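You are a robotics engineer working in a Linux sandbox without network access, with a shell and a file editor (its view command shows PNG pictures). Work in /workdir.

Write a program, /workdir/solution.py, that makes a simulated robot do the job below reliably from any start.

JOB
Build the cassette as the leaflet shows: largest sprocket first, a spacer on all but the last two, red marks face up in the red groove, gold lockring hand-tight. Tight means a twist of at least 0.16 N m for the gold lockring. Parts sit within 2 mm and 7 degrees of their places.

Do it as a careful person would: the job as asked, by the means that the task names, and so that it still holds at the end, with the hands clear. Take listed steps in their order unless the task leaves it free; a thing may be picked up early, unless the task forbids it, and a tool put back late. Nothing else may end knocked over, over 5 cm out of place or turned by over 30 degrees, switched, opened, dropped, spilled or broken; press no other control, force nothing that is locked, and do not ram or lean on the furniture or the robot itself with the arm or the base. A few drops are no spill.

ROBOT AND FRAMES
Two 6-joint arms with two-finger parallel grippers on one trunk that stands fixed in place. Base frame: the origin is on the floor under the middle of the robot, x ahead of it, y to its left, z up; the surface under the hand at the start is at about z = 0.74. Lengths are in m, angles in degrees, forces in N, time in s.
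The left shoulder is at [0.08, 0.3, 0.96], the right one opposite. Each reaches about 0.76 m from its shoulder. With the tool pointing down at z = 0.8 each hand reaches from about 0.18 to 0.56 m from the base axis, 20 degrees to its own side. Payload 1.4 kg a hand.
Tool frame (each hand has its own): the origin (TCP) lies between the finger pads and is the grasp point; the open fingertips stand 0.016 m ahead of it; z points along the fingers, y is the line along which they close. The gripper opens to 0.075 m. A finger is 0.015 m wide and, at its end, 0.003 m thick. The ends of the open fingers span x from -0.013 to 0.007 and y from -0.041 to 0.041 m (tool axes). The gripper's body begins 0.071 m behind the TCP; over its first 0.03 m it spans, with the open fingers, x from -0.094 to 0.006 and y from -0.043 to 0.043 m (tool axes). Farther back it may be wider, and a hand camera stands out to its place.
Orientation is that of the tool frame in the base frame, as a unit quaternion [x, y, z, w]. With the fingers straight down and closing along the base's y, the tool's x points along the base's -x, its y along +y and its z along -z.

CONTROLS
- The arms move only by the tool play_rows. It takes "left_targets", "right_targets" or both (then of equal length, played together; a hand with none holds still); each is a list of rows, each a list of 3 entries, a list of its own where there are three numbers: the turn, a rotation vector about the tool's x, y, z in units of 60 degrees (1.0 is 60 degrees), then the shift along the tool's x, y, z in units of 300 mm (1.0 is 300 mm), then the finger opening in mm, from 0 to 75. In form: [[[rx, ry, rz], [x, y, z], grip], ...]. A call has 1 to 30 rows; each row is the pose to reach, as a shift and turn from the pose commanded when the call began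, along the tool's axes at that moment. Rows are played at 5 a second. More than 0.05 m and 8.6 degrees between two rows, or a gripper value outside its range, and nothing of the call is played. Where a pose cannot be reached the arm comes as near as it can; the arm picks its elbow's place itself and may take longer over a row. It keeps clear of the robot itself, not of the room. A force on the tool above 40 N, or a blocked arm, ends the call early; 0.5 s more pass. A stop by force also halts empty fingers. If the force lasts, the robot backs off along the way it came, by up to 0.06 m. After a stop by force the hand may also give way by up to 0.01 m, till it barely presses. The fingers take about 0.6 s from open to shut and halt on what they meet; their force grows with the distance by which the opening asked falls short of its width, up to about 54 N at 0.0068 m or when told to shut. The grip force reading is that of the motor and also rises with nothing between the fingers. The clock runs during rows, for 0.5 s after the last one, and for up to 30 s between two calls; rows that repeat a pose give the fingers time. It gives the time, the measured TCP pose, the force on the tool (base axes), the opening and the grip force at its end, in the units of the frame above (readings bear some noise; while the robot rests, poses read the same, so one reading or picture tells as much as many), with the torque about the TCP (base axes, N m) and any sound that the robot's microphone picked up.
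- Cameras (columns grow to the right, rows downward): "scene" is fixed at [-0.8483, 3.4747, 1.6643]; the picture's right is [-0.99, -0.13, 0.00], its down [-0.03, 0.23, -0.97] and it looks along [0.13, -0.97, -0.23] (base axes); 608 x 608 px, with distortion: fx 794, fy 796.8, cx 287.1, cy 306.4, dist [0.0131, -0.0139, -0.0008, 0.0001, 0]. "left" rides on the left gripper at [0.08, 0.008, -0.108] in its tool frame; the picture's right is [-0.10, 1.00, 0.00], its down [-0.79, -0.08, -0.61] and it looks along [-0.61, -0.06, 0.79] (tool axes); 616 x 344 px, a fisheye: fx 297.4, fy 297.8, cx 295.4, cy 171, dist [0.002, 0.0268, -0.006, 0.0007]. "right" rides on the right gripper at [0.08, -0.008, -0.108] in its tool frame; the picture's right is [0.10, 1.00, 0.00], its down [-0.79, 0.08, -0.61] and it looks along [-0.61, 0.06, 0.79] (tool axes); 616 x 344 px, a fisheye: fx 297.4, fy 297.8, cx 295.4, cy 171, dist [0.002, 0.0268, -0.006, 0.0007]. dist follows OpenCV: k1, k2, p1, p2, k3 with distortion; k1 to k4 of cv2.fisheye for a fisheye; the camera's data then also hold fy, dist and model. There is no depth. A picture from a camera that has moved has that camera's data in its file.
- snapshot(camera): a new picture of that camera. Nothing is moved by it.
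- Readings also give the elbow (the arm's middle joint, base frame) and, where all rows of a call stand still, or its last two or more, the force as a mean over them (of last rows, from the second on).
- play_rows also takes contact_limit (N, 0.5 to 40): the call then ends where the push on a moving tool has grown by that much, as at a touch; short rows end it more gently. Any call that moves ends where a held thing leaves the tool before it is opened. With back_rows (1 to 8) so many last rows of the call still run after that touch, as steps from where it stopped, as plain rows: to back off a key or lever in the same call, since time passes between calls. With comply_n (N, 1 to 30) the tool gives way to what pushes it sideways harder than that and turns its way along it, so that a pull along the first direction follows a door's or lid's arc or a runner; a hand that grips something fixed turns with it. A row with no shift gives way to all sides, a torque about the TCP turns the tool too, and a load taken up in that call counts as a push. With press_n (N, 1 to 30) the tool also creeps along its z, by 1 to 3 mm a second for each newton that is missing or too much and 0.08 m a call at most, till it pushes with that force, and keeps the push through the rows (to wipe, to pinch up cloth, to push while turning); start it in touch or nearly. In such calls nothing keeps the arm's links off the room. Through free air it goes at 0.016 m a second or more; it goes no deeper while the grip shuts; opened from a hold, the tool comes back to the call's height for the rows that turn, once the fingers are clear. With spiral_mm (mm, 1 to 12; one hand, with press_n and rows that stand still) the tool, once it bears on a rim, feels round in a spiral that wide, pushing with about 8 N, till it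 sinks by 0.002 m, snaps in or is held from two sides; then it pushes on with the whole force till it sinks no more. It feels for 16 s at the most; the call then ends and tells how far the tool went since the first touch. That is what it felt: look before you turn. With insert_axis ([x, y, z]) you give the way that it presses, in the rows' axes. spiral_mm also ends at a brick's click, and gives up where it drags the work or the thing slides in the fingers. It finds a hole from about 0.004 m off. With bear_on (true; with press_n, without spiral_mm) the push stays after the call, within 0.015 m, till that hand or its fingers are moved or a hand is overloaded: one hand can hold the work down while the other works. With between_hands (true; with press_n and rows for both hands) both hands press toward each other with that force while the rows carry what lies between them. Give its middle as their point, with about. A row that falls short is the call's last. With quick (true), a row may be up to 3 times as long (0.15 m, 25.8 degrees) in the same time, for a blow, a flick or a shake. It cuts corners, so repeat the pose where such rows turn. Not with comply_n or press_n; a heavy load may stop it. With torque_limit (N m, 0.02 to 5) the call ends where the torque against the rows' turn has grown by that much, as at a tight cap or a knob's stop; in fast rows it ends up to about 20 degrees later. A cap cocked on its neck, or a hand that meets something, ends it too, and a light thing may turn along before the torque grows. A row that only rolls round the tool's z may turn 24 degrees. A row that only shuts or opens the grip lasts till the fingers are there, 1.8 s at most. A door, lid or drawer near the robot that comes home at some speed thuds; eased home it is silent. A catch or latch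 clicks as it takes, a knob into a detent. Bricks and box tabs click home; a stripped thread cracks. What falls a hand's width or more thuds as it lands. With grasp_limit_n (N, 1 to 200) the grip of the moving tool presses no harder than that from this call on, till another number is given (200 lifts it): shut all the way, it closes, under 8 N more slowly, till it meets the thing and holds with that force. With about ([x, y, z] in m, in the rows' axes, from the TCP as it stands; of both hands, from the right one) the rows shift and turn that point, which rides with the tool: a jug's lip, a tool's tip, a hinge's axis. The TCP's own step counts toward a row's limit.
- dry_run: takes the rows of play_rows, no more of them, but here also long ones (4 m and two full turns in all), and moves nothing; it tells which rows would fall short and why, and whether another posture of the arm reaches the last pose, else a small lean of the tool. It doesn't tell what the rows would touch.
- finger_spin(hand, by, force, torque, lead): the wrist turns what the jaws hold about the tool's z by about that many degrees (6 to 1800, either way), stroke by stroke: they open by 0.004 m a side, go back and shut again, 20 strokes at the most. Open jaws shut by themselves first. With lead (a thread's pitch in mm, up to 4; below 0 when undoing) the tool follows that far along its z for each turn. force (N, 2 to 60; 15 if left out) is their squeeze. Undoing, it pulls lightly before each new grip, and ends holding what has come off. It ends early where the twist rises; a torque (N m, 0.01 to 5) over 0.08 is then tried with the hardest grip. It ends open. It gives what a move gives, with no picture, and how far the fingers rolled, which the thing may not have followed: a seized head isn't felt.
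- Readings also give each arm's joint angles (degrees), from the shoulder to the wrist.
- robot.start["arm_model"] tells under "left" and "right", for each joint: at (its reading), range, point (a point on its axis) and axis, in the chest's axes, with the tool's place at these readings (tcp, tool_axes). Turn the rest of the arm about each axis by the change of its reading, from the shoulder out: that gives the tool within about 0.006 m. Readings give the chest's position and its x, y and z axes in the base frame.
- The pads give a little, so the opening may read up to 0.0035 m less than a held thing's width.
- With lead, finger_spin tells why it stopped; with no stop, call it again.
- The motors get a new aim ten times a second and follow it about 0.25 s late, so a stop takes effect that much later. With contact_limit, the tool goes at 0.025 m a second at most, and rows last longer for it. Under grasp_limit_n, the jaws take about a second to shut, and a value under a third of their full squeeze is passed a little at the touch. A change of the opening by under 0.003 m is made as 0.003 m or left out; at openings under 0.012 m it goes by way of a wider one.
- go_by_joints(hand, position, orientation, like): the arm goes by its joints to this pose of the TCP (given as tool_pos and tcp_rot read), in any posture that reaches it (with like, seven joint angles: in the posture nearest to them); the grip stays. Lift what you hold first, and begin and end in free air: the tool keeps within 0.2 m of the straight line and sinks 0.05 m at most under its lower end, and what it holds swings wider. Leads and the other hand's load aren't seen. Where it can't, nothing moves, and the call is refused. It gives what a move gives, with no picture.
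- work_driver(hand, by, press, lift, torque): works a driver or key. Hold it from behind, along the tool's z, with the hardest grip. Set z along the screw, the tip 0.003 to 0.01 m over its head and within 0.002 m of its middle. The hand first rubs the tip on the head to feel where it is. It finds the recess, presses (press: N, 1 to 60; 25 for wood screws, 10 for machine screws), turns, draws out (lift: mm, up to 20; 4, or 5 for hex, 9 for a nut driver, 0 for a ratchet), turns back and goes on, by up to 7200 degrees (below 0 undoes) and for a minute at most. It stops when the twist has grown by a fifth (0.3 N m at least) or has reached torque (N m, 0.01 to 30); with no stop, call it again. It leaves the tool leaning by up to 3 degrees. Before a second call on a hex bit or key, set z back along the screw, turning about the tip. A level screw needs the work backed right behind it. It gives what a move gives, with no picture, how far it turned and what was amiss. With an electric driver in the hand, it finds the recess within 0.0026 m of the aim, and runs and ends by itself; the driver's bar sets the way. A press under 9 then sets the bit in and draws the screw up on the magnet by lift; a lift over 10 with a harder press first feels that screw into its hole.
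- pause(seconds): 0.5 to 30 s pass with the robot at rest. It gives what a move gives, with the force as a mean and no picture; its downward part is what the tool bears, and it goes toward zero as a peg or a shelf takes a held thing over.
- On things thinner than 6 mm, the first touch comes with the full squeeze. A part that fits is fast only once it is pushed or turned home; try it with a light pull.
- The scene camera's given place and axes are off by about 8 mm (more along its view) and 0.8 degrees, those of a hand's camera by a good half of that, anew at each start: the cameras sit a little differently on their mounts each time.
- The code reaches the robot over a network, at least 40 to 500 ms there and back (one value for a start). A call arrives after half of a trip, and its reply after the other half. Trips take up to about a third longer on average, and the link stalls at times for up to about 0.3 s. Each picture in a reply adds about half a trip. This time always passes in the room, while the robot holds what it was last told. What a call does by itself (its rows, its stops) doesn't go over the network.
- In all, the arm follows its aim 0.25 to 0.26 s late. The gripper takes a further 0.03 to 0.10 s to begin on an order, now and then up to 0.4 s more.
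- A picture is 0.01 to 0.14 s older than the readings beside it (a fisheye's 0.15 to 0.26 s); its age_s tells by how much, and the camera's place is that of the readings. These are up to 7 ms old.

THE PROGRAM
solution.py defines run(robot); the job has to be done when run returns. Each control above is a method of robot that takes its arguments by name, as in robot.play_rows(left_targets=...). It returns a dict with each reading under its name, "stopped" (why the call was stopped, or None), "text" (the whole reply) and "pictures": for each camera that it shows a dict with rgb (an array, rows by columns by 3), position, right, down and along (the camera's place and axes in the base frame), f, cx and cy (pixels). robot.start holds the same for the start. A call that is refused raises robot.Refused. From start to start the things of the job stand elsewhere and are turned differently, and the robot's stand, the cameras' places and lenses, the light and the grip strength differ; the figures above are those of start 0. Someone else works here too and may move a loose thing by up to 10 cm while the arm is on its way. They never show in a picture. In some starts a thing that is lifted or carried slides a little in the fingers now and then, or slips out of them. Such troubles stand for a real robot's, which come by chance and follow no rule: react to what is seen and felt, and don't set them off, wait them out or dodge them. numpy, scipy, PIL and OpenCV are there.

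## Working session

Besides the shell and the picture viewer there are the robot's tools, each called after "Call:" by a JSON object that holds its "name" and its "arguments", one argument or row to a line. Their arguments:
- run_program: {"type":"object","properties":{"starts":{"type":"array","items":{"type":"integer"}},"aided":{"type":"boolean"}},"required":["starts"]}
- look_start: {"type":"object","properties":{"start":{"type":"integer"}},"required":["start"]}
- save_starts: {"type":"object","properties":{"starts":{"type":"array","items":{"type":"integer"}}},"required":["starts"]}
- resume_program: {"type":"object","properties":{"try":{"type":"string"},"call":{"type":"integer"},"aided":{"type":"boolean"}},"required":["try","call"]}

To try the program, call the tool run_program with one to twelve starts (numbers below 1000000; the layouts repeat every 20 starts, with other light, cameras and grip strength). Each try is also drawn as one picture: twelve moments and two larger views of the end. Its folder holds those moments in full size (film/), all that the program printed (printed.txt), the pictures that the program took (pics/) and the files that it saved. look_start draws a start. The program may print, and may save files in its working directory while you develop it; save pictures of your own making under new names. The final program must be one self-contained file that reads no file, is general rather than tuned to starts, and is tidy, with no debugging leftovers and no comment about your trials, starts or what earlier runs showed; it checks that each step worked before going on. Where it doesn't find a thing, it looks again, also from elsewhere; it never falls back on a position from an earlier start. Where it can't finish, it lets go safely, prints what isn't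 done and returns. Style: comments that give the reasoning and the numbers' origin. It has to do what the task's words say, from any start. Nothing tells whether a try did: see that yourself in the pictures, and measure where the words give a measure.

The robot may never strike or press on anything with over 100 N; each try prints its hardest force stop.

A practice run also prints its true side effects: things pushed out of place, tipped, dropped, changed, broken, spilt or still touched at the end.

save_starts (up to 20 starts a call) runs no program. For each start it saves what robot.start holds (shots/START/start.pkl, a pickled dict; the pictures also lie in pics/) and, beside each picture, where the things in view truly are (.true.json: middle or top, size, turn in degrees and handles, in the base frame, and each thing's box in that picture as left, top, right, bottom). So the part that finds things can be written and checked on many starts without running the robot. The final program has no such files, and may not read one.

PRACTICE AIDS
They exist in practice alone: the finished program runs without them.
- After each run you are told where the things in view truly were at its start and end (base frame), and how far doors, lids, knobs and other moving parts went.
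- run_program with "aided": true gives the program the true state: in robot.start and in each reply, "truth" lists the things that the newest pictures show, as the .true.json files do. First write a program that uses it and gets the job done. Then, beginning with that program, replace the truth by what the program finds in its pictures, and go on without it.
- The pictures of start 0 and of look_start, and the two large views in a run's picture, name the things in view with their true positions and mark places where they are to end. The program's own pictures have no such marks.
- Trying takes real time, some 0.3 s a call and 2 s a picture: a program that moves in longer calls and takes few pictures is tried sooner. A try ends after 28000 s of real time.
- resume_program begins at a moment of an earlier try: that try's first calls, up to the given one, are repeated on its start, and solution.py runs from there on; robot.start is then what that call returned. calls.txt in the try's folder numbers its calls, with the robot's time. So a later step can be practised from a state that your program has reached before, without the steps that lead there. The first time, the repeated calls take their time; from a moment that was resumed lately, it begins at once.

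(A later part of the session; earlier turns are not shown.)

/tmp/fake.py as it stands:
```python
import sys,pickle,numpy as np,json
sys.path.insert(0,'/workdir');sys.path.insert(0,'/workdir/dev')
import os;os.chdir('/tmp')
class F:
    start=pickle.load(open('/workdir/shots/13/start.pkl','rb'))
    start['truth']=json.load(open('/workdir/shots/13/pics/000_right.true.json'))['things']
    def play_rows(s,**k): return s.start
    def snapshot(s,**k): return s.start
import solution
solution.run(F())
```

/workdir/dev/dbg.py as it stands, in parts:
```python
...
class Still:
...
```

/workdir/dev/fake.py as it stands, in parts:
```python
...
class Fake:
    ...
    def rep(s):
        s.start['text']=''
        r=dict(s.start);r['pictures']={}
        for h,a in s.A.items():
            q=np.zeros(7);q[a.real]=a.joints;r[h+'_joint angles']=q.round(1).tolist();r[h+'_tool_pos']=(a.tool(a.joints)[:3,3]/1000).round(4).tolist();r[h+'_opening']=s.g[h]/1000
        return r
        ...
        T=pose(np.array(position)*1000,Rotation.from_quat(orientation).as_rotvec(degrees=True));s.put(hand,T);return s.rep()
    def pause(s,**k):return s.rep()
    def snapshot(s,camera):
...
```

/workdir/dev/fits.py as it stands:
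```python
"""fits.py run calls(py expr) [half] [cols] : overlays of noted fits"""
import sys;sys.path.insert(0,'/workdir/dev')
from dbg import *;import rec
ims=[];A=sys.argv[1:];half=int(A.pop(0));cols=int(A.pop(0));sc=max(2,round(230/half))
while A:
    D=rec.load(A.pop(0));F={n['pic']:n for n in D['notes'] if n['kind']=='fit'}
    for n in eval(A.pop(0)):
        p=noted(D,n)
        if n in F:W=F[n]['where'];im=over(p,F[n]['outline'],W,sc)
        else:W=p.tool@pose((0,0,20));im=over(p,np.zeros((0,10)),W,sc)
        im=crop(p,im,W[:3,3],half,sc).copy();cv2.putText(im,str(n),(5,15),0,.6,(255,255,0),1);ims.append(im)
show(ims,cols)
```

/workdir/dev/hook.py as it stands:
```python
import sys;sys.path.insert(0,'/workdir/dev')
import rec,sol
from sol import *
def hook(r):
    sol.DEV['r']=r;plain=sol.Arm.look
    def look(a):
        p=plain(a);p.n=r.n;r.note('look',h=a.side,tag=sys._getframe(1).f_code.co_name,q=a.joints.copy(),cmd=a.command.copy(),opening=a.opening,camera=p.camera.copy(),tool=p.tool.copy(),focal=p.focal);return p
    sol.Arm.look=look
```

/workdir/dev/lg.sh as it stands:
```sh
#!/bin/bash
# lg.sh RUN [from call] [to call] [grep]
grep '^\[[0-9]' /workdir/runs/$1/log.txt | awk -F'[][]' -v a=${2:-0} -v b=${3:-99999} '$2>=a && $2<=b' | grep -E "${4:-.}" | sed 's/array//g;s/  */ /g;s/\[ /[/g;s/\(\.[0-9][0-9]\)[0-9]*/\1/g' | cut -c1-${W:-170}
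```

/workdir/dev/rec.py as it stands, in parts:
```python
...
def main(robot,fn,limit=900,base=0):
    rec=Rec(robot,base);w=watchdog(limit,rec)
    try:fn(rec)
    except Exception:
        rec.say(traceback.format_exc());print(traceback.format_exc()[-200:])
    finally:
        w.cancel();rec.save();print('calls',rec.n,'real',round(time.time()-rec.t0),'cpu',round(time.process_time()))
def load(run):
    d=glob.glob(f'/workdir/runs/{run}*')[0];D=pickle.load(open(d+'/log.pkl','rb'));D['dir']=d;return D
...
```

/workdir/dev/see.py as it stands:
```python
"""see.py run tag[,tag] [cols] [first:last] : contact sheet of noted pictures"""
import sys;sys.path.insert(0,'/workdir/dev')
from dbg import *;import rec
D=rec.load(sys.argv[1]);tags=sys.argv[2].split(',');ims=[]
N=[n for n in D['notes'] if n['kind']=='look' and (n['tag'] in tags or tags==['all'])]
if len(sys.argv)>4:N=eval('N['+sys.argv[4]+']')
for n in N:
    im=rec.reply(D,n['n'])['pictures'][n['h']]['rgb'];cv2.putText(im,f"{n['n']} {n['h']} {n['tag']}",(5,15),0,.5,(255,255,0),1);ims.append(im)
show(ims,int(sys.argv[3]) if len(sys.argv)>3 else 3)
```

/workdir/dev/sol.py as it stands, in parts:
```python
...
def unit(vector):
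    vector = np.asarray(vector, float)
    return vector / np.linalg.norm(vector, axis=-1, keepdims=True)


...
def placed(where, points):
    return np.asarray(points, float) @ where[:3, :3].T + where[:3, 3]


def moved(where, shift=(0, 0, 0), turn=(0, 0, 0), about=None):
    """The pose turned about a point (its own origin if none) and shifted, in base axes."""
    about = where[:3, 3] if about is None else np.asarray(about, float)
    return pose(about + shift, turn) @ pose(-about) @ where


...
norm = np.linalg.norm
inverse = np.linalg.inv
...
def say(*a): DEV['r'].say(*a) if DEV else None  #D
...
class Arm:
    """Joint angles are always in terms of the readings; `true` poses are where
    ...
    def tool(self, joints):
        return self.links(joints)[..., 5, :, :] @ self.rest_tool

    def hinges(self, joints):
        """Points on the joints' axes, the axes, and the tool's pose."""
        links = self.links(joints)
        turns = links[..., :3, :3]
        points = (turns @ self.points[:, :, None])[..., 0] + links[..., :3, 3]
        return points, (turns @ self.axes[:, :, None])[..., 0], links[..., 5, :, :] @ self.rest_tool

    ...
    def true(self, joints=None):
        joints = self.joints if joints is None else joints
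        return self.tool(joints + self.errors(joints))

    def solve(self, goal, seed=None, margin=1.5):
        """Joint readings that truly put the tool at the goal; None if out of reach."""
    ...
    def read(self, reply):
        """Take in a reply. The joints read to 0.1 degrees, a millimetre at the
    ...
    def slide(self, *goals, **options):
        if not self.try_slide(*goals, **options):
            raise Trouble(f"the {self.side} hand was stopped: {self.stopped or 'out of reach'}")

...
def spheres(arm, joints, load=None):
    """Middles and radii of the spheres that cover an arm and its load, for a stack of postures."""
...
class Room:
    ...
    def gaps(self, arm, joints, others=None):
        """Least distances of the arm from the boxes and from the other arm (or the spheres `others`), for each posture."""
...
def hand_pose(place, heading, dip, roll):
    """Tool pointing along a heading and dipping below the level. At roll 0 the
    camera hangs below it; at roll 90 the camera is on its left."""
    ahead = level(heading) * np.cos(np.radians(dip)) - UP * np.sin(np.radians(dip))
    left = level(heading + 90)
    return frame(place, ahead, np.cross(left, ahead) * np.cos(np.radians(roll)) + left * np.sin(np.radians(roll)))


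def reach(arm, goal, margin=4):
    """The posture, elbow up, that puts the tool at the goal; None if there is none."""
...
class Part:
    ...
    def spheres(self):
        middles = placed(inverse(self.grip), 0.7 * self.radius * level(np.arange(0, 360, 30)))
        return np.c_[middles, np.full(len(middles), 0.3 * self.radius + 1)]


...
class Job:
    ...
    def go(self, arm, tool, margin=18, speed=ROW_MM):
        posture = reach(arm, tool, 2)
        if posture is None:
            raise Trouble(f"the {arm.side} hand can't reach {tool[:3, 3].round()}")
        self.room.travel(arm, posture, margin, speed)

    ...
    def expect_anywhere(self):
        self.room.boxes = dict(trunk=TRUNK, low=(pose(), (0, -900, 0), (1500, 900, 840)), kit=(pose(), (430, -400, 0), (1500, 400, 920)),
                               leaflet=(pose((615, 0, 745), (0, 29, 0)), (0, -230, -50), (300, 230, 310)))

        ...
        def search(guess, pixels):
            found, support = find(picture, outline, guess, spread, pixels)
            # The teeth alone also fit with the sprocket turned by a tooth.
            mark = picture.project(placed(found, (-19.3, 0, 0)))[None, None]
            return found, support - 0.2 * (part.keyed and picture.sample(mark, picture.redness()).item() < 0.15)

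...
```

```bash
cd /workdir; cp solution.py dev/sol_batch.py; cat > solution.py <<'EOF'
import sys;sys.path.insert(0,'/workdir/dev')
from hook import *
import pickle,time
def job(r):
    hook(r);J=Job(r);J.expect_anywhere();L,R=J.arms['left'],J.arms['right'];rng=np.random.default_rng(int(abs(r.start['left_tool_pos'][0])*1e4));out=[]
    for a in(L,R):a.slide(moved(a.true(),(-40,0,90)),speed=30)
    t0=time.time()
    for k,(hd,dip,roll,g) in enumerate([(20,45,0,38),(0,0,90,0),(40,50,100,0),(50,10,-90,0),(30,75,0,20),(60,20,0,70)]):
        R.grip=g;L.grip=[0,38,0,24,24,0][k];J.go(L,hand_pose((380,330,1000),-20,40,0));J.go(R,hand_pose((400,0,1000 if dip<70 else 900),hd,dip,roll),10)
        oth=spheres(R,R.joints);n=0
        for _ in range(4000):
            if n>=45 or time.time()-t0>700:break
            T=hand_pose(R.true()[:3,3]+rng.normal(size=3)*(25 if n%3==0 else 90),rng.uniform(-90,10),rng.uniform(-5,80),rng.uniform(-170,170))
            d=unit(rng.normal(size=3)-T[:3,2]);qs=[reach(L,T,3)]
            if qs[0] is None or not -25<J.room.gaps(L,qs[0],oth)[1]<-5:continue
            for i in range(1,30):
                qs.append(L.solve(moved(T,3.5*i*d),qs[-1],3))
                if qs[-1] is None:break
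            if qs[-1] is None:continue
            qs=np.array(qs[::-1]);G=J.room.gaps(L,qs,oth)[:,1]
            if G[0]<55:continue
            st=inverse(L.tool(L.command))@L.tool(qs);tu=Rotation.from_matrix(st[:,:3,:3]).as_rotvec(degrees=True)
            rows=[[(t/60).tolist(),(s[:3,3]/300).tolist(),float(L.grip)] for t,s in zip(tu,st)]
            try:rep=r.dry_run(left_targets=rows)
            except Exception as e:say('ERR',e);n+=5;continue
            out.append(dict(qs=qs,qr=R.joints.copy(),qrc=R.command.copy(),gl=L.grip,gr=g,text=rep['text'],G=G));n+=1
    pickle.dump(out,open('probe.pkl','wb'))
def run(robot):rec.main(robot,job,1100)
EOF
python - <<'EOF'
import re
s=open('/workdir/dev/fake.py').read()
if 'dry_run' not in s:
    s=s.replace("    def pause(","    def dry_run(s,**k):return dict(text='ok',pictures={},stopped=None)\n    def pause(");open('/workdir/dev/fake.py','w').write(s)
EOF
timeout 250 python dev/fake.py 13; python -c "
import pickle;print(len(pickle.load(open('/tmp/probe.pkl','rb'))))"
```

```text
calls 287 real 117 cpu 117
270
```

Call:
{"name": "run_program", "arguments": {
  "starts": [13],
  "aided": true
}}

```text
start 13: the program ran to its end; ended at 218 s after 287 calls; force stops 0; side effects: none; picture: runs/026_start13/film.png
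truly, at the start (base frame, m): thirty-two-tooth sprocket middle [0.536, 0.215, 0.822], turned -90.0 degrees; cassette spacer middle [0.346, 0.092, 0.763], turned -90.0 degrees; twenty-eight-tooth sprocket middle [0.516, -0.275, 0.814], turned -90.0 degrees; cassette spacer middle [0.421, 0.092, 0.763], turned -90.0 degrees; twenty-four-tooth sprocket middle [0.466, 0.215, 0.806], turned -90.0 degrees; cassette spacer middle [0.496, 0.092, 0.763], turned -90.0 degrees; twenty-one-tooth sprocket middle [0.436, -0.275, 0.8], turned -90.0 degrees; cassette spacer middle [0.346, -0.152, 0.763], turned -90.0 degrees; eighteen-tooth sprocket middle [0.401, 0.214, 0.795], turned -90.0 degrees; cassette spacer middle [0.421, -0.152, 0.763], turned -90.0 degrees; sixteen-tooth sprocket middle [0.361, -0.277, 0.791], turned -90.0 degrees; cassette spacer middle [0.496, -0.152, 0.763], turned -90.0 degrees; fourteen-tooth sprocket middle [0.341, 0.213, 0.787], turned -90.0 degrees; twelve-tooth sprocket middle [0.356, 0.012, 0.764], turned -90.0 degrees; gold lockring middle [0.356, -0.072, 0.764], turned -90.0 degrees; red t-shirt middle [0.458, -0.576, 0.77], its own corners (two of the hem, then the upper outer ends) [[0.551, -0.503, 0.743], [0.414, -0.539, 0.742], [0.418, -0.559, 0.754], [0.541, -0.587, 0.741]], the middle of its top edge [0.398, -0.611, 0.745], 19% lying open
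truly, at the end (base frame, m): thirty-two-tooth sprocket middle [0.536, 0.215, 0.822], turned -90.0 degrees; cassette spacer middle [0.346, 0.092, 0.763], turned -90.0 degrees; twenty-eight-tooth sprocket middle [0.516, -0.275, 0.814], turned -90.0 degrees; cassette spacer middle [0.421, 0.092, 0.763], turned -90.0 degrees; twenty-four-tooth sprocket middle [0.466, 0.215, 0.806], turned -90.0 degrees; cassette spacer middle [0.496, 0.092, 0.763], turned -90.0 degrees; twenty-one-tooth sprocket middle [0.436, -0.275, 0.8], turned -90.0 degrees; cassette spacer middle [0.346, -0.152, 0.763], turned -90.0 degrees; eighteen-tooth sprocket middle [0.401, 0.214, 0.795], turned -90.0 degrees; cassette spacer middle [0.421, -0.152, 0.763], turned -90.0 degrees; sixteen-tooth sprocket middle [0.361, -0.277, 0.791], turned -90.0 degrees; cassette spacer middle [0.496, -0.152, 0.763], turned -90.0 degrees; fourteen-tooth sprocket middle [0.341, 0.213, 0.787], turned -90.0 degrees; twelve-tooth sprocket middle [0.356, 0.012, 0.764], turned -90.0 degrees; gold lockring middle [0.356, -0.072, 0.764], turned -90.0 degrees; hub stand middle [0.501, -0.03, 0.835], turned -90.0 degrees
calls 287 real 255 cpu 110
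```

```bash
cd /workdir; python - <<'EOF'
import pickle
O=pickle.load(open('runs/026_start13/probe.pkl','rb'));print(len(O))
for o in O[::50]:print(o['G'][[0,10,20,29]].round(),o['text'][:420],'\n')
EOF
```

```text
270
[ 59.  32.   5. -15.] every row is in reach 

[ 70.  39.   4. -24.] every row is in reach 

[ 73.  45.  13. -10.] every row is in reach 

[66. 34. 11. -5.] every row is in reach 

[69. 39. 15. -8.] every row is in reach 

[ 67.  31.  -4. -24.] left hand would fall short: row 22, 23, 24, 25, 26, 27, 28, 29, 30 (row 22: the arm would meet the other arm; short by 0.003 m and 0.0 degrees; no clear posture reaches the last pose from here; it does with the tool turned by [-13.0, -2.0, -7.0] degrees about the base axes) 
```

```bash
cd /workdir; python - <<'EOF'
import pickle,re,sys;sys.path.insert(0,'dev')
from dbg import *
O=pickle.load(open('runs/026_start13/probe.pkl','rb'));R=Still(pickle.load(open('shots/13/start.pkl','rb')));L,Rr=Arm(R,'left'),Arm(R,'right')
NM=['b1','b2','b3','b4','mot','wri','st1','st2','cam']+[f'f{i}' for i in range(5)]*2+['L%d'%i for i in range(7)]+['outer']
from collections import Counter
F=[];ok=[]
for o in O:
    m=re.search(r'\(row (\d+): the arm would meet the other',o['text']);L.grip=L.opening=o['gl'];Rr.grip=Rr.opening=o['gr']
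    k=int(m[1])-1 if m else 29
    (m1,r1),(m2,r2)=spheres(L,o['qs'][k]),spheres(Rr,o['qr']);G=norm(m1[:,None]-m2,axis=2)-r1[:,None]-r2
    P=[(NM[i//len(r2)],NM[i%len(r2)],round(G.ravel()[i])) for i in np.argsort(G.ravel())[:2]]
    if m:F.append((k,P,round(norm(L.tool(o['qs'][k])[:3,3]-Rr.tool(o['qr'])[:3,3]))))
    elif 'every' in o['text']:ok.append(P[0])
print(len(F),len(ok));
for f in sorted(F,key=lambda f:-f[1][0][2])[:45]:print(f)
print(np.percentile([f[1][0][2] for f in F],[0,25,50,75,100]))
print(Counter(tuple(sorted(p[:2])) for p in ok).most_common(30))
EOF
```

```text
39 218
(0, [('b4', 'outer', 58), ('b4', 'L6', 62)], 294)
(0, [('L5', 'L0', 57), ('L6', 'L0', 69)], 285)
(7, [('f0', 'outer', 39), ('f1', 'outer', 46)], 184)
(10, [('b4', 'outer', 37), ('f2', 'b1', 37)], 122)
(17, [('f3', 'b4', 24), ('b4', 'outer', 29)], 133)
(18, [('b3', 'outer', 19), ('outer', 'L6', 23)], 134)
(14, [('f1', 'L6', 17), ('f2', 'L6', 17)], 258)
(14, [('cam', 'outer', 13), ('cam', 'L6', 23)], 84)
(21, [('f4', 'outer', 11), ('f4', 'L6', 12)], 203)
(24, [('f0', 'outer', 8), ('f0', 'outer', 9)], 194)
(22, [('f0', 'L6', 4), ('f0', 'outer', 7)], 221)
(20, [('b4', 'L5', 4), ('f4', 'L5', 15)], 216)
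(22, [('outer', 'L2', 4), ('outer', 'L1', 19)], 189)
(19, [('b2', 'f1', 4), ('b2', 'f0', 4)], 98)
(25, [('wri', 'cam', 3), ('b4', 'outer', 19)], 139)
(22, [('L5', 'b3', 2), ('L5', 'f4', 18)], 148)
(26, [('f2', 'wri', 2), ('f1', 'wri', 5)], 182)
(26, [('cam', 'L5', 1), ('cam', 'L6', 4)], 195)
(24, [('outer', 'L4', -1), ('outer', 'L5', 2)], 174)
(23, [('outer', 'f1', -1), ('outer', 'f2', 0)], 159)
(26, [('L6', 'cam', -2), ('outer', 'st2', 2)], 145)
(22, [('b3', 'L4', -3), ('b3', 'L5', 3)], 215)
(24, [('outer', 'cam', -3), ('f3', 'f0', 6)], 65)
(23, [('f0', 'L5', -4), ('f0', 'L5', -1)], 226)
(26, [('b3', 'outer', -5), ('f4', 'wri', -3)], 127)
(24, [('f3', 'L5', -6), ('f2', 'L5', -2)], 244)
(29, [('L6', 'f3', -7), ('outer', 'f4', -2)], 141)
(29, [('b3', 'outer', -7), ('b3', 'wri', 4)], 224)
(21, [('outer', 'f0', -7), ('outer', 'f1', 1)], 181)
(29, [('f1', 'wri', -7), ('f1', 'wri', -6)], 158)
(28, [('outer', 'cam', -10), ('f3', 'f0', 13)], 72)
(28, [('b4', 'b3', -11), ('b4', 'f4', -7)], 68)
(29, [('outer', 'L3', -11), ('outer', 'L4', -11)], 129)
(25, [('f0', 'L6', -12), ('f1', 'L6', -6)], 216)
(24, [('f0', 'outer', -13), ('f0', 'outer', -10)], 163)
(27, [('f3', 'cam', -13), ('f2', 'cam', -9)], 189)
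(28, [('outer', 'st2', -16), ('outer', 'st1', -14)], 139)
(28, [('L6', 'cam', -17), ('L5', 'cam', -4)], 116)
(28, [('b1', 'f0', -20), ('b1', 'f1', -12)], 81)
[-20.  -7.  -1.   6.  58.]
[(('f1', 'f2'), 17), (('f0', 'f3'), 14), (('f3', 'f3'), 9), (('cam', 'f3'), 9), (('f2', 'f3'), 9), (('f0', 'f2'), 9), (('b3', 'f4'), 8), (('f2', 'f2'), 8), (('f1', 'f3'), 8), (('cam', 'cam'), 8), (('b4', 'cam'), 7), (('cam', 'f1'), 7), (('b1', 'f2'), 5), (('b3', 'f0'), 5), (('b3', 'cam'), 5), (('b3', 'b4'), 5), (('b4', 'f2'), 4), (('b4', 'f3'), 4), (('b1', 'b3'), 4), (('f1', 'f1'), 4), (('cam', 'f4'), 4), (('b1', 'b4'), 4), (('f0', 'f1'), 4), (('f2', 'f4'), 4), (('b2', 'f3'), 3), (('b2', 'b3'), 3), (('b4', 'f4'), 3), (('b3', 'f3'), 3), (('cam', 'f2'), 3), (('b1', 'f0'), 3)]
```

```bash
cd /workdir; cat > dev/probe2.py <<'EOF'
import pickle,re,sys;sys.path.insert(0,'/workdir/dev')
from dbg import *;import rec
O=pickle.load(open('runs/026_start13/probe.pkl','rb'));R=Still(pickle.load(open('shots/13/start.pkl','rb')));L,Rr=Arm(R,'left'),Arm(R,'right')
p,a,T=L.hinges(L.rest);print(placed(inverse(T),p).round(),(a@T[:3,:3]).round(2))
def chain(arm,q):
    p,a,T=arm.hinges(q);P=[p[1],p[2],p[3],p[4],p[5],T[:3,3]]
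    return np.array([np.linspace(P[i],P[i+1],21) for i in range(5)])
rows=[]
for o in O:
    m=re.search(r'\(row (\d+): the arm would meet the other',o['text'])
    if not m and 'every' not in o['text']:continue
    k=int(m[1])-1 if m else 29;rows.append((bool(m),k,chain(L,o['qs'][k]),chain(Rr,o['qr'])))
for run,n in(('025_start48',116),('025_start53',162),('025_start50',449),('024_start43',257)):
    r=rec.load(run)['log'][n][2];L.read(r);Rr.read(r);rows.append((True,99,chain(L,L.joints),chain(Rr,Rr.joints)))
for f,k,A,B in rows:
    if not f:continue
    D=norm(A[:,:,None,None]-B,axis=-1);M=D.min((1,3));s=[]
    for i in np.argsort(M.ravel())[:3]:
        i,j=divmod(i,5);u,v=divmod(D[i,:,j].argmin(),21);s.append(f'{i}@{u}-{j}@{v}:{M[i,j]:.0f}')
    print(k,s)
M=np.array([norm(A[:,:,None,None]-B,axis=-1).min((1,3)) for f,k,A,B in rows if not f]);print(M.min(0).round())
EOF
python dev/probe2.py
```

```text
[[ 339.   -2.  -40.]
 [ 318.   -2.  -81.]
 [ 197.   -0. -315.]
 [ -44.    0. -240.]
 [ -83.    0. -166.]
 [ -44.    0. -131.]] [[ 0.01 -0.01  1.  ]
 [ 0.    1.    0.01]
 [ 0.    1.    0.01]
 [ 0.    1.    0.01]
 [-1.    0.    0.  ]
 [ 0.    0.   -1.  ]]
28 ['4@20-4@19:68', '2@20-2@20:98', '3@0-2@20:98']
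24 ['4@20-3@0:51', '4@20-2@20:51', '4@20-4@0:83']
24 ['4@20-3@10:39', '4@20-2@20:47', '4@20-4@0:48']
22 ['4@11-1@18:104', '4@12-2@0:107', '4@20-4@0:124']
29 ['3@12-4@20:58', '4@2-4@20:61', '2@20-4@19:65']
18 ['3@2-3@0:104', '3@2-2@20:104', '2@20-2@20:104']
26 ['4@20-4@6:78', '4@16-3@20:84', '4@9-2@19:106']
24 ['4@17-1@20:87', '4@17-2@0:87', '4@20-4@0:122']
22 ['4@20-2@19:53', '4@20-3@0:54', '4@20-1@20:94']
21 ['4@15-3@0:88', '4@15-2@20:88', '4@20-4@0:103']
29 ['3@7-3@0:104', '3@7-2@20:104', '2@20-2@20:105']
27 ['4@5-3@0:100', '4@5-2@20:100', '3@15-3@0:104']
14 ['4@20-4@16:80', '4@20-3@20:136', '4@15-2@20:145']
28 ['4@8-4@20:79', '3@1-4@13:92', '2@20-4@13:92']
23 ['4@20-1@20:58', '4@20-2@0:58', '4@20-3@4:101']
26 ['2@20-4@8:115', '3@0-4@8:115', '4@7-4@20:116']
0 ['2@17-0@3:128', '3@0-0@3:128', '1@20-0@6:141']
25 ['4@7-3@0:113', '4@7-2@20:113', '4@11-4@9:114']
24 ['4@14-4@20:51', '3@20-4@20:112', '2@20-4@14:127']
10 ['4@20-4@10:100', '4@14-2@20:114', '4@14-3@0:114']
25 ['4@20-2@14:49', '4@20-3@0:55', '4@20-1@20:76']
7 ['4@20-3@0:81', '4@20-2@20:81', '4@20-4@0:113']
17 ['4@20-4@11:116', '4@12-2@20:120', '4@12-3@0:120']
20 ['4@10-2@2:124', '4@9-1@20:124', '4@20-3@6:127']
28 ['2@20-4@7:91', '3@0-4@7:91', '3@0-3@20:103']
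14 ['4@20-2@15:73', '4@20-3@0:76', '4@20-1@20:96']
22 ['2@20-1@5:124', '3@0-1@5:124', '3@0-0@20:141']
28 ['4@17-4@20:68', '3@20-4@20:133', '2@20-4@15:156']
22 ['4@6-4@20:115', '3@20-4@20:123', '1@19-4@7:125']
29 ['2@20-1@13:89', '3@0-1@13:89', '4@20-4@7:90']
24 ['2@11-1@17:83', '3@0-1@17:90', '2@13-2@0:92']
0 ['4@0-3@0:129', '4@0-2@20:129', '3@20-3@0:129']
26 ['4@15-3@0:99', '4@15-2@20:99', '4@17-4@0:124']
26 ['4@20-2@6:63', '4@20-1@20:69', '4@18-3@19:69']
28 ['4@11-4@20:52', '3@20-4@20:93', '2@20-4@14:107']
21 ['2@20-4@20:78', '3@0-4@20:78', '4@0-4@20:103']
23 ['3@2-4@20:60', '2@20-4@20:60', '4@0-4@20:76']
29 ['4@20-4@0:46', '4@20-3@20:46', '4@20-2@13:68']
19 ['4@13-4@20:87', '3@20-4@20:127', '2@20-4@13:134']
99 ['4@17-4@20:90', '3@20-4@16:144', '4@12-3@20:163']
99 ['4@20-4@15:90', '4@18-3@20:137', '4@14-2@20:158']
99 ['4@18-4@20:75', '3@20-4@18:143', '2@20-4@13:169']
99 ['4@20-4@15:101', '4@20-3@20:144', '4@14-2@20:165']
[[334. 252. 221. 220. 221.]
 [194. 158. 123. 123. 127.]
 [132. 107. 104. 104.  78.]
 [132. 107. 104. 101.  56.]
 [165. 120.  40.  31.   4.]]
```

```bash
cd /workdir; dev/lg.sh 025_start46 258 266; dev/lg.sh 025_start47 406 411; dev/lg.sh 025_start49 104 117;  dev/lg.sh 025_start51 112 117; python dev/fits.py 70 3 025_start46 "[265]" 025_start54 "[123]" 025_start48 "[115]" 025_start47 "[410]" 025_start49 "[116]" 025_start51 "[116]"
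```

```text
[258] firm 38.6 47.5
[259] watch [12.85 47.03 55.94 47.44 59.82 108.71] 18 13 178
[261] see_hub [2.23 -0.73 -1.14 -0.13 0.27 -0.2 ] 0.73 0.88 -1.1
[261] route 2 88 69 [20.19 30.15]
[265] held [-4.38 -2.36 7.05 -2.45 0.45 -0.25] 0.39 kin [-3.48 -1.73 -0.67 -2.24 0.26 0.02] [0.6 0.7 0.6]
[265] TROUBLE s24 the spacer isn't seen in the fingers
[265] STATE ts24
[265] Traceback (most recent call last):
[408] SEATED 14-tooth sprocket [-0.13 0.32 0.17 -0.15 0.46 -0.05] 0.92 [('fourteen-too', [0.0, 0.0, -6.0], 90.0, 0)]
[408] STATE 14
[408] route 2 95 92 [16.51 52.97]
[410] smallest [([-16.92, -5.96, 0. ])] [-1.24 -0. 0.98 -0. -0.05 19.5 ] 0.47
[410] TROUBLE 12 the 12-tooth sprocket isn't on its peg
[410] STATE t12
[108] at pick [0.22 -0.11 0.37 -0.16 -0.17 -0.04]
[109] gripped 52.2 57.6 [-0.73 0.88 -0.35 0.05 0.09 -0.12]
[112] turned 48.4 58.1 [6.76 6.53 -0.17 0.87 0.96 -178.82]
[114] route 2 93 87 [23.91 32.92]
[116] smallest [] [2.11 -7.61 0.36 0.01 -0.01 17.68] 0.35
[116] TROUBLE ready the 12-tooth sprocket isn't on its peg
[116] STATE tready
[116] Traceback (most recent call last):
[112] turned 48.4 51.3 [8.41 7.57 -0.57 1.31 0.39 -175.13]
[114] route 2 91 85 [24.08 32.16]
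[116] smallest [([-11.15, -11.39, 0. ])] [1.48 0.26 1.55 -0.06 -0.03 13.13] 0.47
[116] TROUBLE ready the 12-tooth sprocket isn't on its peg
[116] STATE tready
[116] Traceback (most recent call last):
```

View /workdir/view/a.png

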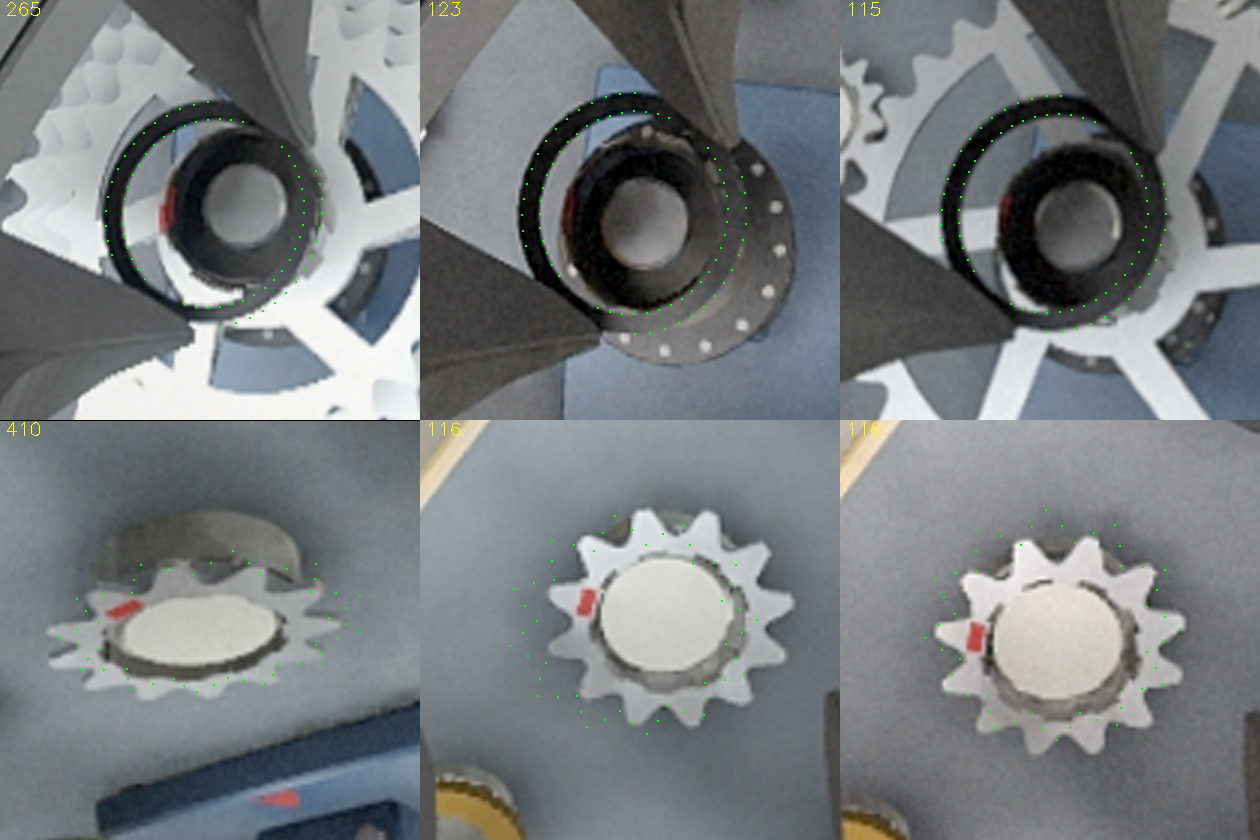

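```bash
cd /workdir; dev/lg.sh 025_start55 340 392 'held|height|watch|see_hub' | cut -c1-130; python - <<'EOF'
import sys;sys.path.insert(0,'/workdir/dev')
import rec,numpy as np,glob,re
D=rec.load('025_start55')
for n in range(348,372):
    nm,kw,r=D['log'][n];T={x['name']:x for x in r.get('truth',[])}
    if nm=='snapshot' and 'sixteen-tooth sprocket' in T:t=T['sixteen-tooth sprocket'];print(n,t['centre'],t['yaw'],t['tilt'],T.get('hub stand',{}).get('centre'))
# tries per part
from collections import defaultdict
S=defaultdict(list)
for f in sorted(glob.glob('runs/02[45]*/log.txt')):
    k=0
    for l in open(f):
        if '] height' in l:k+=1
        m=re.search(r'SEATED (\S+)',l)
        if m:S[m[1]].append(k);k=0
        if 'TROUBLE' in l:k=0
for k,v in S.items():print(k,v)
EOF
python dev/fits.py 70 4 025_start55 "[351,353,356,358,361,363,366,368]"
```

```text
[346] watch [23.07 52.2 46.16 45.35 76.41 96.17] 4 4 150
[348] see_hub [1.04 1.43 -0.77 0.06 -0.94 2.44] 0.69 1.0 -2.6
[354] held [0.13 -7.12 8.97 -1.84 0.61 -5.39] 0.95 kin [0.56 -6.32 3.35 -1.52 0.35 -5.17] [1.5 -1. -0.1]
[356] held [0.25 5.3 2.03 0.97 -1.49 1.04] 0.91 kin [0.58 0.39 1.14 -0.43 0.3 0.05] [-0.4 -1. 3.3]
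[356] height 0.9
[359] held [-0.63 0.89 10.52 0.26 0.63 0.06] 0.88 kin [-0.09 1.08 -0.04 -0.29 0.36 0.11] [-0.1 -0.7 -0.4]
[361] held [-0.1 -0.16 -0.91 1.45 -1.06 -0.8 ] 0.91 kin [0.35 -1.19 1.35 -0.45 0.13 -0.34] [1.4 1.4 0.6]
[361] height -2.3
[364] held [-0.8 -0.28 10.97 0.02 0.36 -0.04] 0.9 kin [-0.26 -0.05 0.24 -0.12 0.32 -0.19] [-0.7 -0.1 1. ]
[366] held [-0.15 -0.28 -0.73 1.99 -1.14 -0.66] 0.89 kin [0.07 -0.46 0.88 -0.38 -0.14 -0.21] [0.9 0.6 1.9]
[366] height -1.6
[369] held [-0.36 -0.18 11.09 -0.34 0.2 0.04] 0.91 kin [0.14 -0.44 -0.08 -0.16 0.03 -0.06] [-0.1 -0.2 0.8]
[371] held [-0.13 -0.35 -0.68 2.02 -0.92 -0.5 ] 0.92 kin [-0.04 -0.53 1.11 -0.09 0.06 -0.18] [-0.2 -0.8 2.6]
[371] height -1.8
[374] held [-0.32 1.14 9.32 0.16 0.24 0.3 ] 0.89 kin [-0.48 0.55 -0.07 0.33 0.36 0.06] [-0.3 -1.3 -0.5]
[376] held [-0.19 -0.35 -1.84 1.14 -0.72 -1.1 ] 0.88 kin [0.14 -1.3 1.27 -0.49 -0.31 -0.44] [0.7 1.1 1.6]
[376] height -3.1
[379] held [-0.74 0.06 10.88 -0.38 0.03 -0.51] 0.87 kin [-0.52 0.09 0.15 -0.36 -0.1 -0.64] [0.1 -0.3 0.2]
[381] held [-0.34 -0.3 -0.82 1.39 -0.61 -0.53] 0.91 kin [0.57 -1.33 1.05 -0.11 -0.46 -0.32] [1.2 -0.8 0.5]
[381] height -1.9
[384] held [0.12 -0.92 12.07 0.21 -0.07 -0.34] 0.86 kin [0.42 -0.58 -0.1 0.14 -0.06 -0.25] [0. 0.5 0.4]
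[386] held [-0.39 -0.38 -0.75 1.75 -1.03 -0.47] 0.92 kin [0.05 -0.55 1.14 -0.3 -0.15 -0.05] [-0.6 1. 1.6]
[386] height -1.9
[389] held [-0.33 -0.25 10.66 -0.12 -0.28 0.16] 0.9 kin [-0.42 0.2 0.1 0. -0.18 0.16] [0.4 -1.1 -0.3]
[391] held [-0.26 -0.48 -0.87 0.88 -1.34 -0.91] 0.87 kin [0.67 -0.95 1.31 -0.67 -0.36 -0.29] [0.7 0.5 1.6]
[391] height -2.2
348 [0.36, -0.277, 0.834] -90.0 90 [0.501, -0.03, 0.835]
352 [0.502, -0.039, 0.947] 87.0 1 [0.501, -0.03, 0.835]
354 [0.501, -0.037, 0.927] 87.0 1 [0.501, -0.03, 0.835]
356 [0.501, -0.025, 0.921] 93.0 4 [0.501, -0.03, 0.835]
359 [0.5, -0.029, 0.929] 92.0 2 [0.501, -0.03, 0.835]
361 [0.501, -0.03, 0.917] 92.0 4 [0.501, -0.03, 0.835]
364 [0.5, -0.03, 0.929] 92.0 2 [0.501, -0.03, 0.835]
366 [0.501, -0.03, 0.918] 92.0 5 [0.501, -0.03, 0.835]
369 [0.501, -0.03, 0.929] 92.0 2 [0.501, -0.03, 0.835]
371 [0.501, -0.03, 0.918] 92.0 5 [0.501, -0.03, 0.835]
32-tooth [1, 1, 1, 1, 1, 1, 1, 1, 1, 1]
spacer [1, 1, 1, 1, 1, 1, 1, 1, 1, 1, 1, 1, 1, 1, 2, 1, 1, 1, 1, 1, 1, 1, 1, 1, 1, 1, 1, 1, 1, 1, 1, 1, 1, 1, 1, 1, 1, 1, 1]
28-tooth [1, 2, 3, 1, 1, 1, 1, 1, 1]
24-tooth [1, 3, 1, 1, 1, 1, 1, 1]
21-tooth [1, 1, 3, 1, 1, 1]
18-tooth [2, 2, 2, 2, 1]
16-tooth [1, 2, 1, 1]
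14-tooth [1, 2, 1]
12-tooth [1]Traceback (most recent call last):
  File "/workdir/dev/fits.py", line 8, in <module>
    p=noted(D,n)
  File "/workdir/dev/dbg.py", line 39, in noted
    N=[x for x in D['notes'] if x['kind']=='look' and x['n']==n][0];d=rec.reply(D,n)['pictures'][N['h']];p=Picture.__new__(Picture)
      ~~~~~~~~~~~~~~~~~~~~~~~~~~~~~~~~~~~~~~~~~~~~~~~~~~~~~~~~~~^^^
IndexError: list index out of range
```

View /workdir/view/a.png

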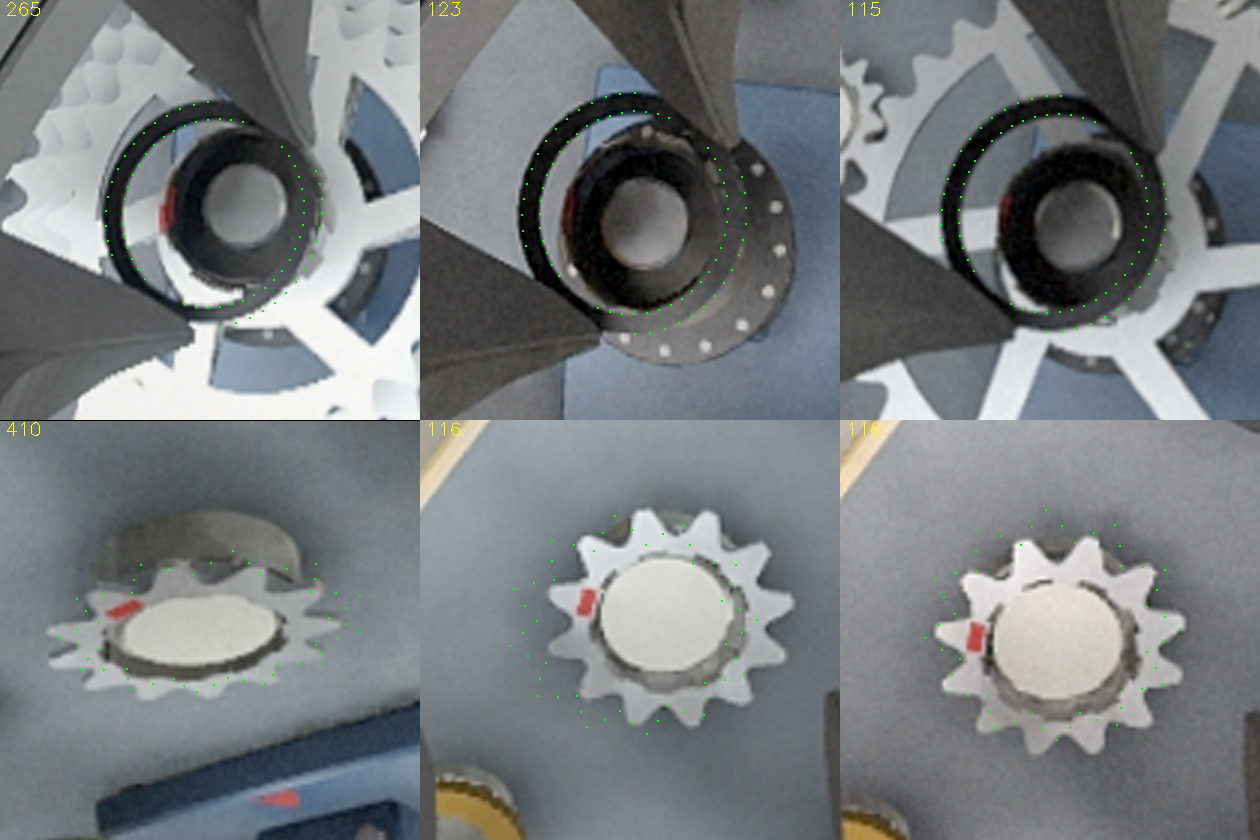

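```bash
cd /workdir; dev/lg.sh 025_start56 404 425 | cut -c1-150;  W=130 dev/lg.sh 025_start56 425 700 'touch|twist|descent|STOP|held|stroke False'; dev/lg.sh 025_start56 425 700 'regrip|stroke' | awk '{printf "%s %s %s | ", $2,$3,($2=="stroke"?$4:"")}'; for s in 47 52; do echo; echo $s;  W=200 dev/lg.sh 025_start$s 425 700 'touch|twist|descent|stroke False'; dev/lg.sh 025_start$s 425 700 'regrip|stroke' | awk '{printf "%s %s %s | ", $2,$3,($2=="stroke"?$4:"")}'; done
```

```text
[404] gripped 48.30 57.0 [0.38 -1.05 -0.56 -0.1 0.22 -0.05]
[405] lifted 48.30 56.5 17.40 [0.1 0.7 -1.1]
[407] firm 48.30 56.7
[408] watch [13.28 46.86 60.38 45.94 56.28 107.17] 19 13 181
[410] see_hub [0.7 -2.55 2.25 0.58 0.35 0.06] 0.48 0.91 -3.3
[410] route 3 76 67 [13.84 20.35]
[414] held [-2.59 0.14 4.87 0.94 -3.02 -9.36] 0.7 kin [-3.46 -0.03 -4.63 0.96 -2.98 -9.31] [-0.4 0.5 -0.2]
[417] held [-0.38 0.48 -7.29 -2.01 -0.77 -0.15] 0.87 kin [0.17 0.79 -0.5 -1.52 -0.09 0.06] [-0.3 -0.4 3.5]
[417] height -6.8
[418] down -5.6 aim -3.39 -5.39 [-1.8 2. -0.5] [0. -0.04 0.01]
[423] SEATED 12-tooth sprocket [-0.91 0.68 -4.42 -0.41 -0.34 -0.78] 0.98 [('twelve-tooth', [0.0, 0.0, -3.0], 89.0, 0)]
[423] STATE 12
[423] route 4 268 153 [15.38 42.84]
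[441] held [1.17 -0.91 3.44 -0.12 0.37 0.4 ] 0.81 kin [2.26 -2.67 -0.34 -0.42 -0.09 0.01] [0.2 -0.5 -0.2]
[444] held [0.36 0.18 0.52 0.97 -0.95 0. ] 0.81 kin [-1.38 3. 0.42 -0.27 -0.58 -0.01] [2.3 2.2 2.5]
[453] touch [4.11 3.04 5.57 1.35 -2.13 0.03] [0.6 0.1 3.8] [-3.72 -3.15 -12.53 -1.32 1.68 -0.24]
[531] STOPPED stopped in row 29 (right hand): the held thing left the tool; the commanded pose is now the measured one time: 1267.
[531] stroke False 95 0.0 [0.01 -0.03 0.02] [0. 0. 0. 0. 0. 0.]
[537] touch [-0.77 -0.26 2.36 0.55 -0.36 0.04] [1.4 -0.8 2.6] [1.58 -0.36 -7.02 -0.58 -0.09 -0.1 ]
[540] descent 3.21 {'name': 'gold lockring', 'centre': [0.50, -0.03, 0.92], 'size': [0.03, 0.03, 0.01], 'yaw': -108.0, 'tilt': 0, 
[548] twist [-0.07 0.16 0.06] [1.2 0.9 1.6] 2.4 34.8
[549] twist [0.02 0.01 0.01] [1.5 0. -0.4] 4.9 34.8
[550] twist [0.12 -0.04 0.03] [1.2 -1. 0.3] 6.8 34.8
[551] twist [0.02 -0.07 0.03] [0.4 1.2 0.1] 9.6 34.8
[552] twist [0.05 -0.06 0. ] [2.2 0.2 0.7] 12.1 34.8
[553] twist [0.04 0. 0.04] [1.8 0.1 -0.9] 14.6 34.8
[554] twist [0.06 0. 0.11] [-3.1 -1.3 0.5] 17.4 34.8
[555] twist [0.03 0.02 0.04] [2.5 0. 0.4] 19.9 34.8
[619] STOPPED stopped in row 6 (right hand): the held thing left the tool; the commanded pose is now the measured one time: 1494.7
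[619] stroke False 121 0.0 [-0.05 -0.02 0. ] [0. 0. 0. 0. 0. 0.]
[625] touch [2.82 1.3 0.3 0.96 -0.92 -0.1 ] [1.9 0.4 2. ] [-1.81 -1.62 -6.47 -0.81 0.68 -0.09]
[628] descent 5.26 {'name': 'gold lockring', 'centre': [0.50, -0.03, 0.91], 'size': [0.03, 0.03, 0.01], 'yaw': -161.0, 'tilt': 0, 
[634] twist [-0.01 0.05 0.08] [0.9 -0.1 0.5] 1.3 35.0
[635] twist [0.04 0.01 0.15] [1.4 -1.2 -0.2] 3.8 35.0
[636] twist [0.01 0.01 0.19] [1.2 -0.5 0.8] 5.8 35.0
[637] twist [0.02 0.02 0.36] [1.5 0.3 0.7] 7.8 34.8
[638] twist [-0.01 0.07 0.61] [1.9 -1.6 1.1] 9.8 35.0
stroke True 131 | regrip 35.4  | stroke True 130 | regrip 35.4  | stroke True 131 | regrip 35.7  | stroke True 131 | regrip 35.2  | stroke True 130 | regrip 35.9  | stroke True 131 | regrip 35.7  | stroke True 131 | regrip 35.9  | stroke True 131 | regrip 35.4  | stroke False 95 | regrip 34.8  | regrip 0.0  | regrip 37.19  | stroke True 131 | regrip 35.0  | stroke True 130 | regrip 35.0  | stroke True 130 | regrip 35.4  | stroke True 131 | regrip 35.4  | stroke True 130 | regrip 35.7  | stroke False 121 | regrip 35.0  | 
47
[466] touch [-0.69 1.24 4.68 0.59 -0.11 -0.09] [1.4 -0.5 3.2] [2.81 -2.12 -8.91 -0.62 -0.42 -0.15]
[602] stroke False 81 0.0 [0. 0. 0.05] [0. 0. 0. 0. 0. 0.]
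[608] touch [-1.03 0.84 -0.21 0.49 -0.37 -0.11] [1.1 0.6 3.4] [1.21 -1.11 -5.62 -0.32 -0.15 0.01]
[611] descent 4.89 {'name': 'gold lockring', 'centre': [0.50, -0.03, 0.91], 'size': [0.03, 0.03, 0.01], 'yaw': -160.0, 'tilt': 0, 'foot_top_z': [0.91, 0.92]}
[616] twist [-0.03 0.15 -0.2 ] [2.5 1.3 0.7] 2.0 35.5
[617] twist [0.02 0.03 0.05] [1.8 0.7 0.3] 3.9 35.2
[618] twist [0.02 0.14 0.15] [2.9 0. 0.5] 6.1 35.0
[619] twist [0.05 0.06 0.29] [3.1 -0.8 -0.1] 8.0 35.0
stroke True 131 | regrip 35.2  | stroke True 130 | regrip 35.2  | stroke True 131 | regrip 35.5  | stroke True 131 | regrip 35.2  | stroke True 131 | regrip 35.2  | stroke True 131 | regrip 35.0  | stroke True 131 | regrip 35.0  | stroke True 131 | regrip 35.2  | stroke True 131 | regrip 35.5  | stroke True 131 | regrip 35.2  | stroke True 131 | regrip 35.0  | stroke True 131 | regrip 35.0  | stroke True 130 | regrip 35.5  | stroke True 131 | regrip 35.2  | stroke False 81 | regrip 36.0  | 
52
[462] touch [3.65 3.09 6.69 1.15 -1.54 0.27] [0.8 -0.5 3.2] [-2.56 -4.17 -12.64 -1.08 1.69 -0.34]
[606] stroke False 33 0.0 [-0.02 0.01 -0.01] [0. 0. 0. 0. 0. 0.]
[611] touch [2.37 2.29 2.36 0.65 -1.44 0.13] [4.6 1.8 2.5] [-1.18 -2.94 -5.05 -0.53 0.73 -0.19]
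[614] descent 4.32 {'name': 'gold lockring', 'centre': [0.50, -0.03, 0.91], 'size': [0.03, 0.03, 0.01], 'yaw': -167.0, 'tilt': 0, 'foot_top_z': [0.91, 0.92]}
[620] twist [0. 0.17 0.23] [1.2 0.1 1.4] 1.7 34.7
[621] twist [0.01 0.08 0.23] [1.6 0. 1.5] 3.8 34.7
[622] twist [0.07 0.21 0.34] [2.9 -0.8 1.4] 6.3 34.7
stroke True 121 | regrip 34.7  | stroke True 120 | regrip 35.3  | stroke True 121 | regrip 37.40  | stroke True 120 | regrip 37.40  | stroke True 120 | regrip 37.8  | stroke True 120 | regrip 35.0  | stroke True 120 | regrip 37.40  | stroke True 120 | regrip 35.0  | stroke True 120 | regrip 35.0  | stroke True 120 | regrip 34.7  | stroke True 120 | regrip 37.40  | stroke True 120 | regrip 37.8  | stroke True 120 | regrip 35.0  | stroke True 120 | regrip 35.3  | stroke True 120 | regrip 35.3  | stroke False 33 | regrip 35.0  | 
```

```bash
cd /workdir; for s in 55 50 52 56 47; do echo $s $(grep -E '\] (see_hub|yaw)' runs/025_start$s/log.txt | python -c "
import sys,re
for l in sys.stdin:
    v=re.findall(r'-?\d+\.\d*',l)
    print('YAW%.1f'%float(v[0]) if 'yaw' in l else '%.1f(%s)'%(float(v[5]),v[6][1:4]),end=' ')"); done; python dev/see.py 025_start55 watch 2 -3:-1
```

```text
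55 0.1(.81) YAW-0.2 0.0(.68) 0.0(.85) 0.1(.68) -0.1(.86) -0.0(.65) 0.0(.88) 0.2(.68) 0.0(.92) -0.1(.79) 2.4(.69)
50 0.5(.95) YAW-0.7 -0.0(.66) 0.2(.64) 0.2(.64) -0.2(.73) -0.1(.64) 0.2(.89) 0.2(.58) -0.1(.83) -0.2(.84) 0.5(.92) 0.2(.74) 0.0(.86) 0.0(.62)
52 0.4(.79) YAW-0.6 0.1(.6) 0.3(.85) 0.1(.59) -0.1(.71) 0.1(.57) 0.1(.94) 0.2(.59) -0.2(.71) 0.0(.58) 0.1(.9) 0.1(.58) -0.6(.63) 0.1(.82)
56 0.3(.88) YAW-0.3 0.1(.67) 0.4(.86) 0.1(.56) 0.2(.84) 0.1(.6) 0.2(.96) 0.2(.6) 0.1(.7) 0.1(.72) 0.1(.9) 0.2(.61) -0.1(.85) 0.1(.48) 0.3(.56)
47 0.1(.87) YAW-0.5 -0.0(.67) -0.0(.82) 0.1(.62) 0.2(.71) -0.3(.64) 0.3(.98) 0.2(.65) -0.1(.78) -0.1(.7) -0.1(.85) 0.2(.7) -0.0(.82) -0.1(.38)
```

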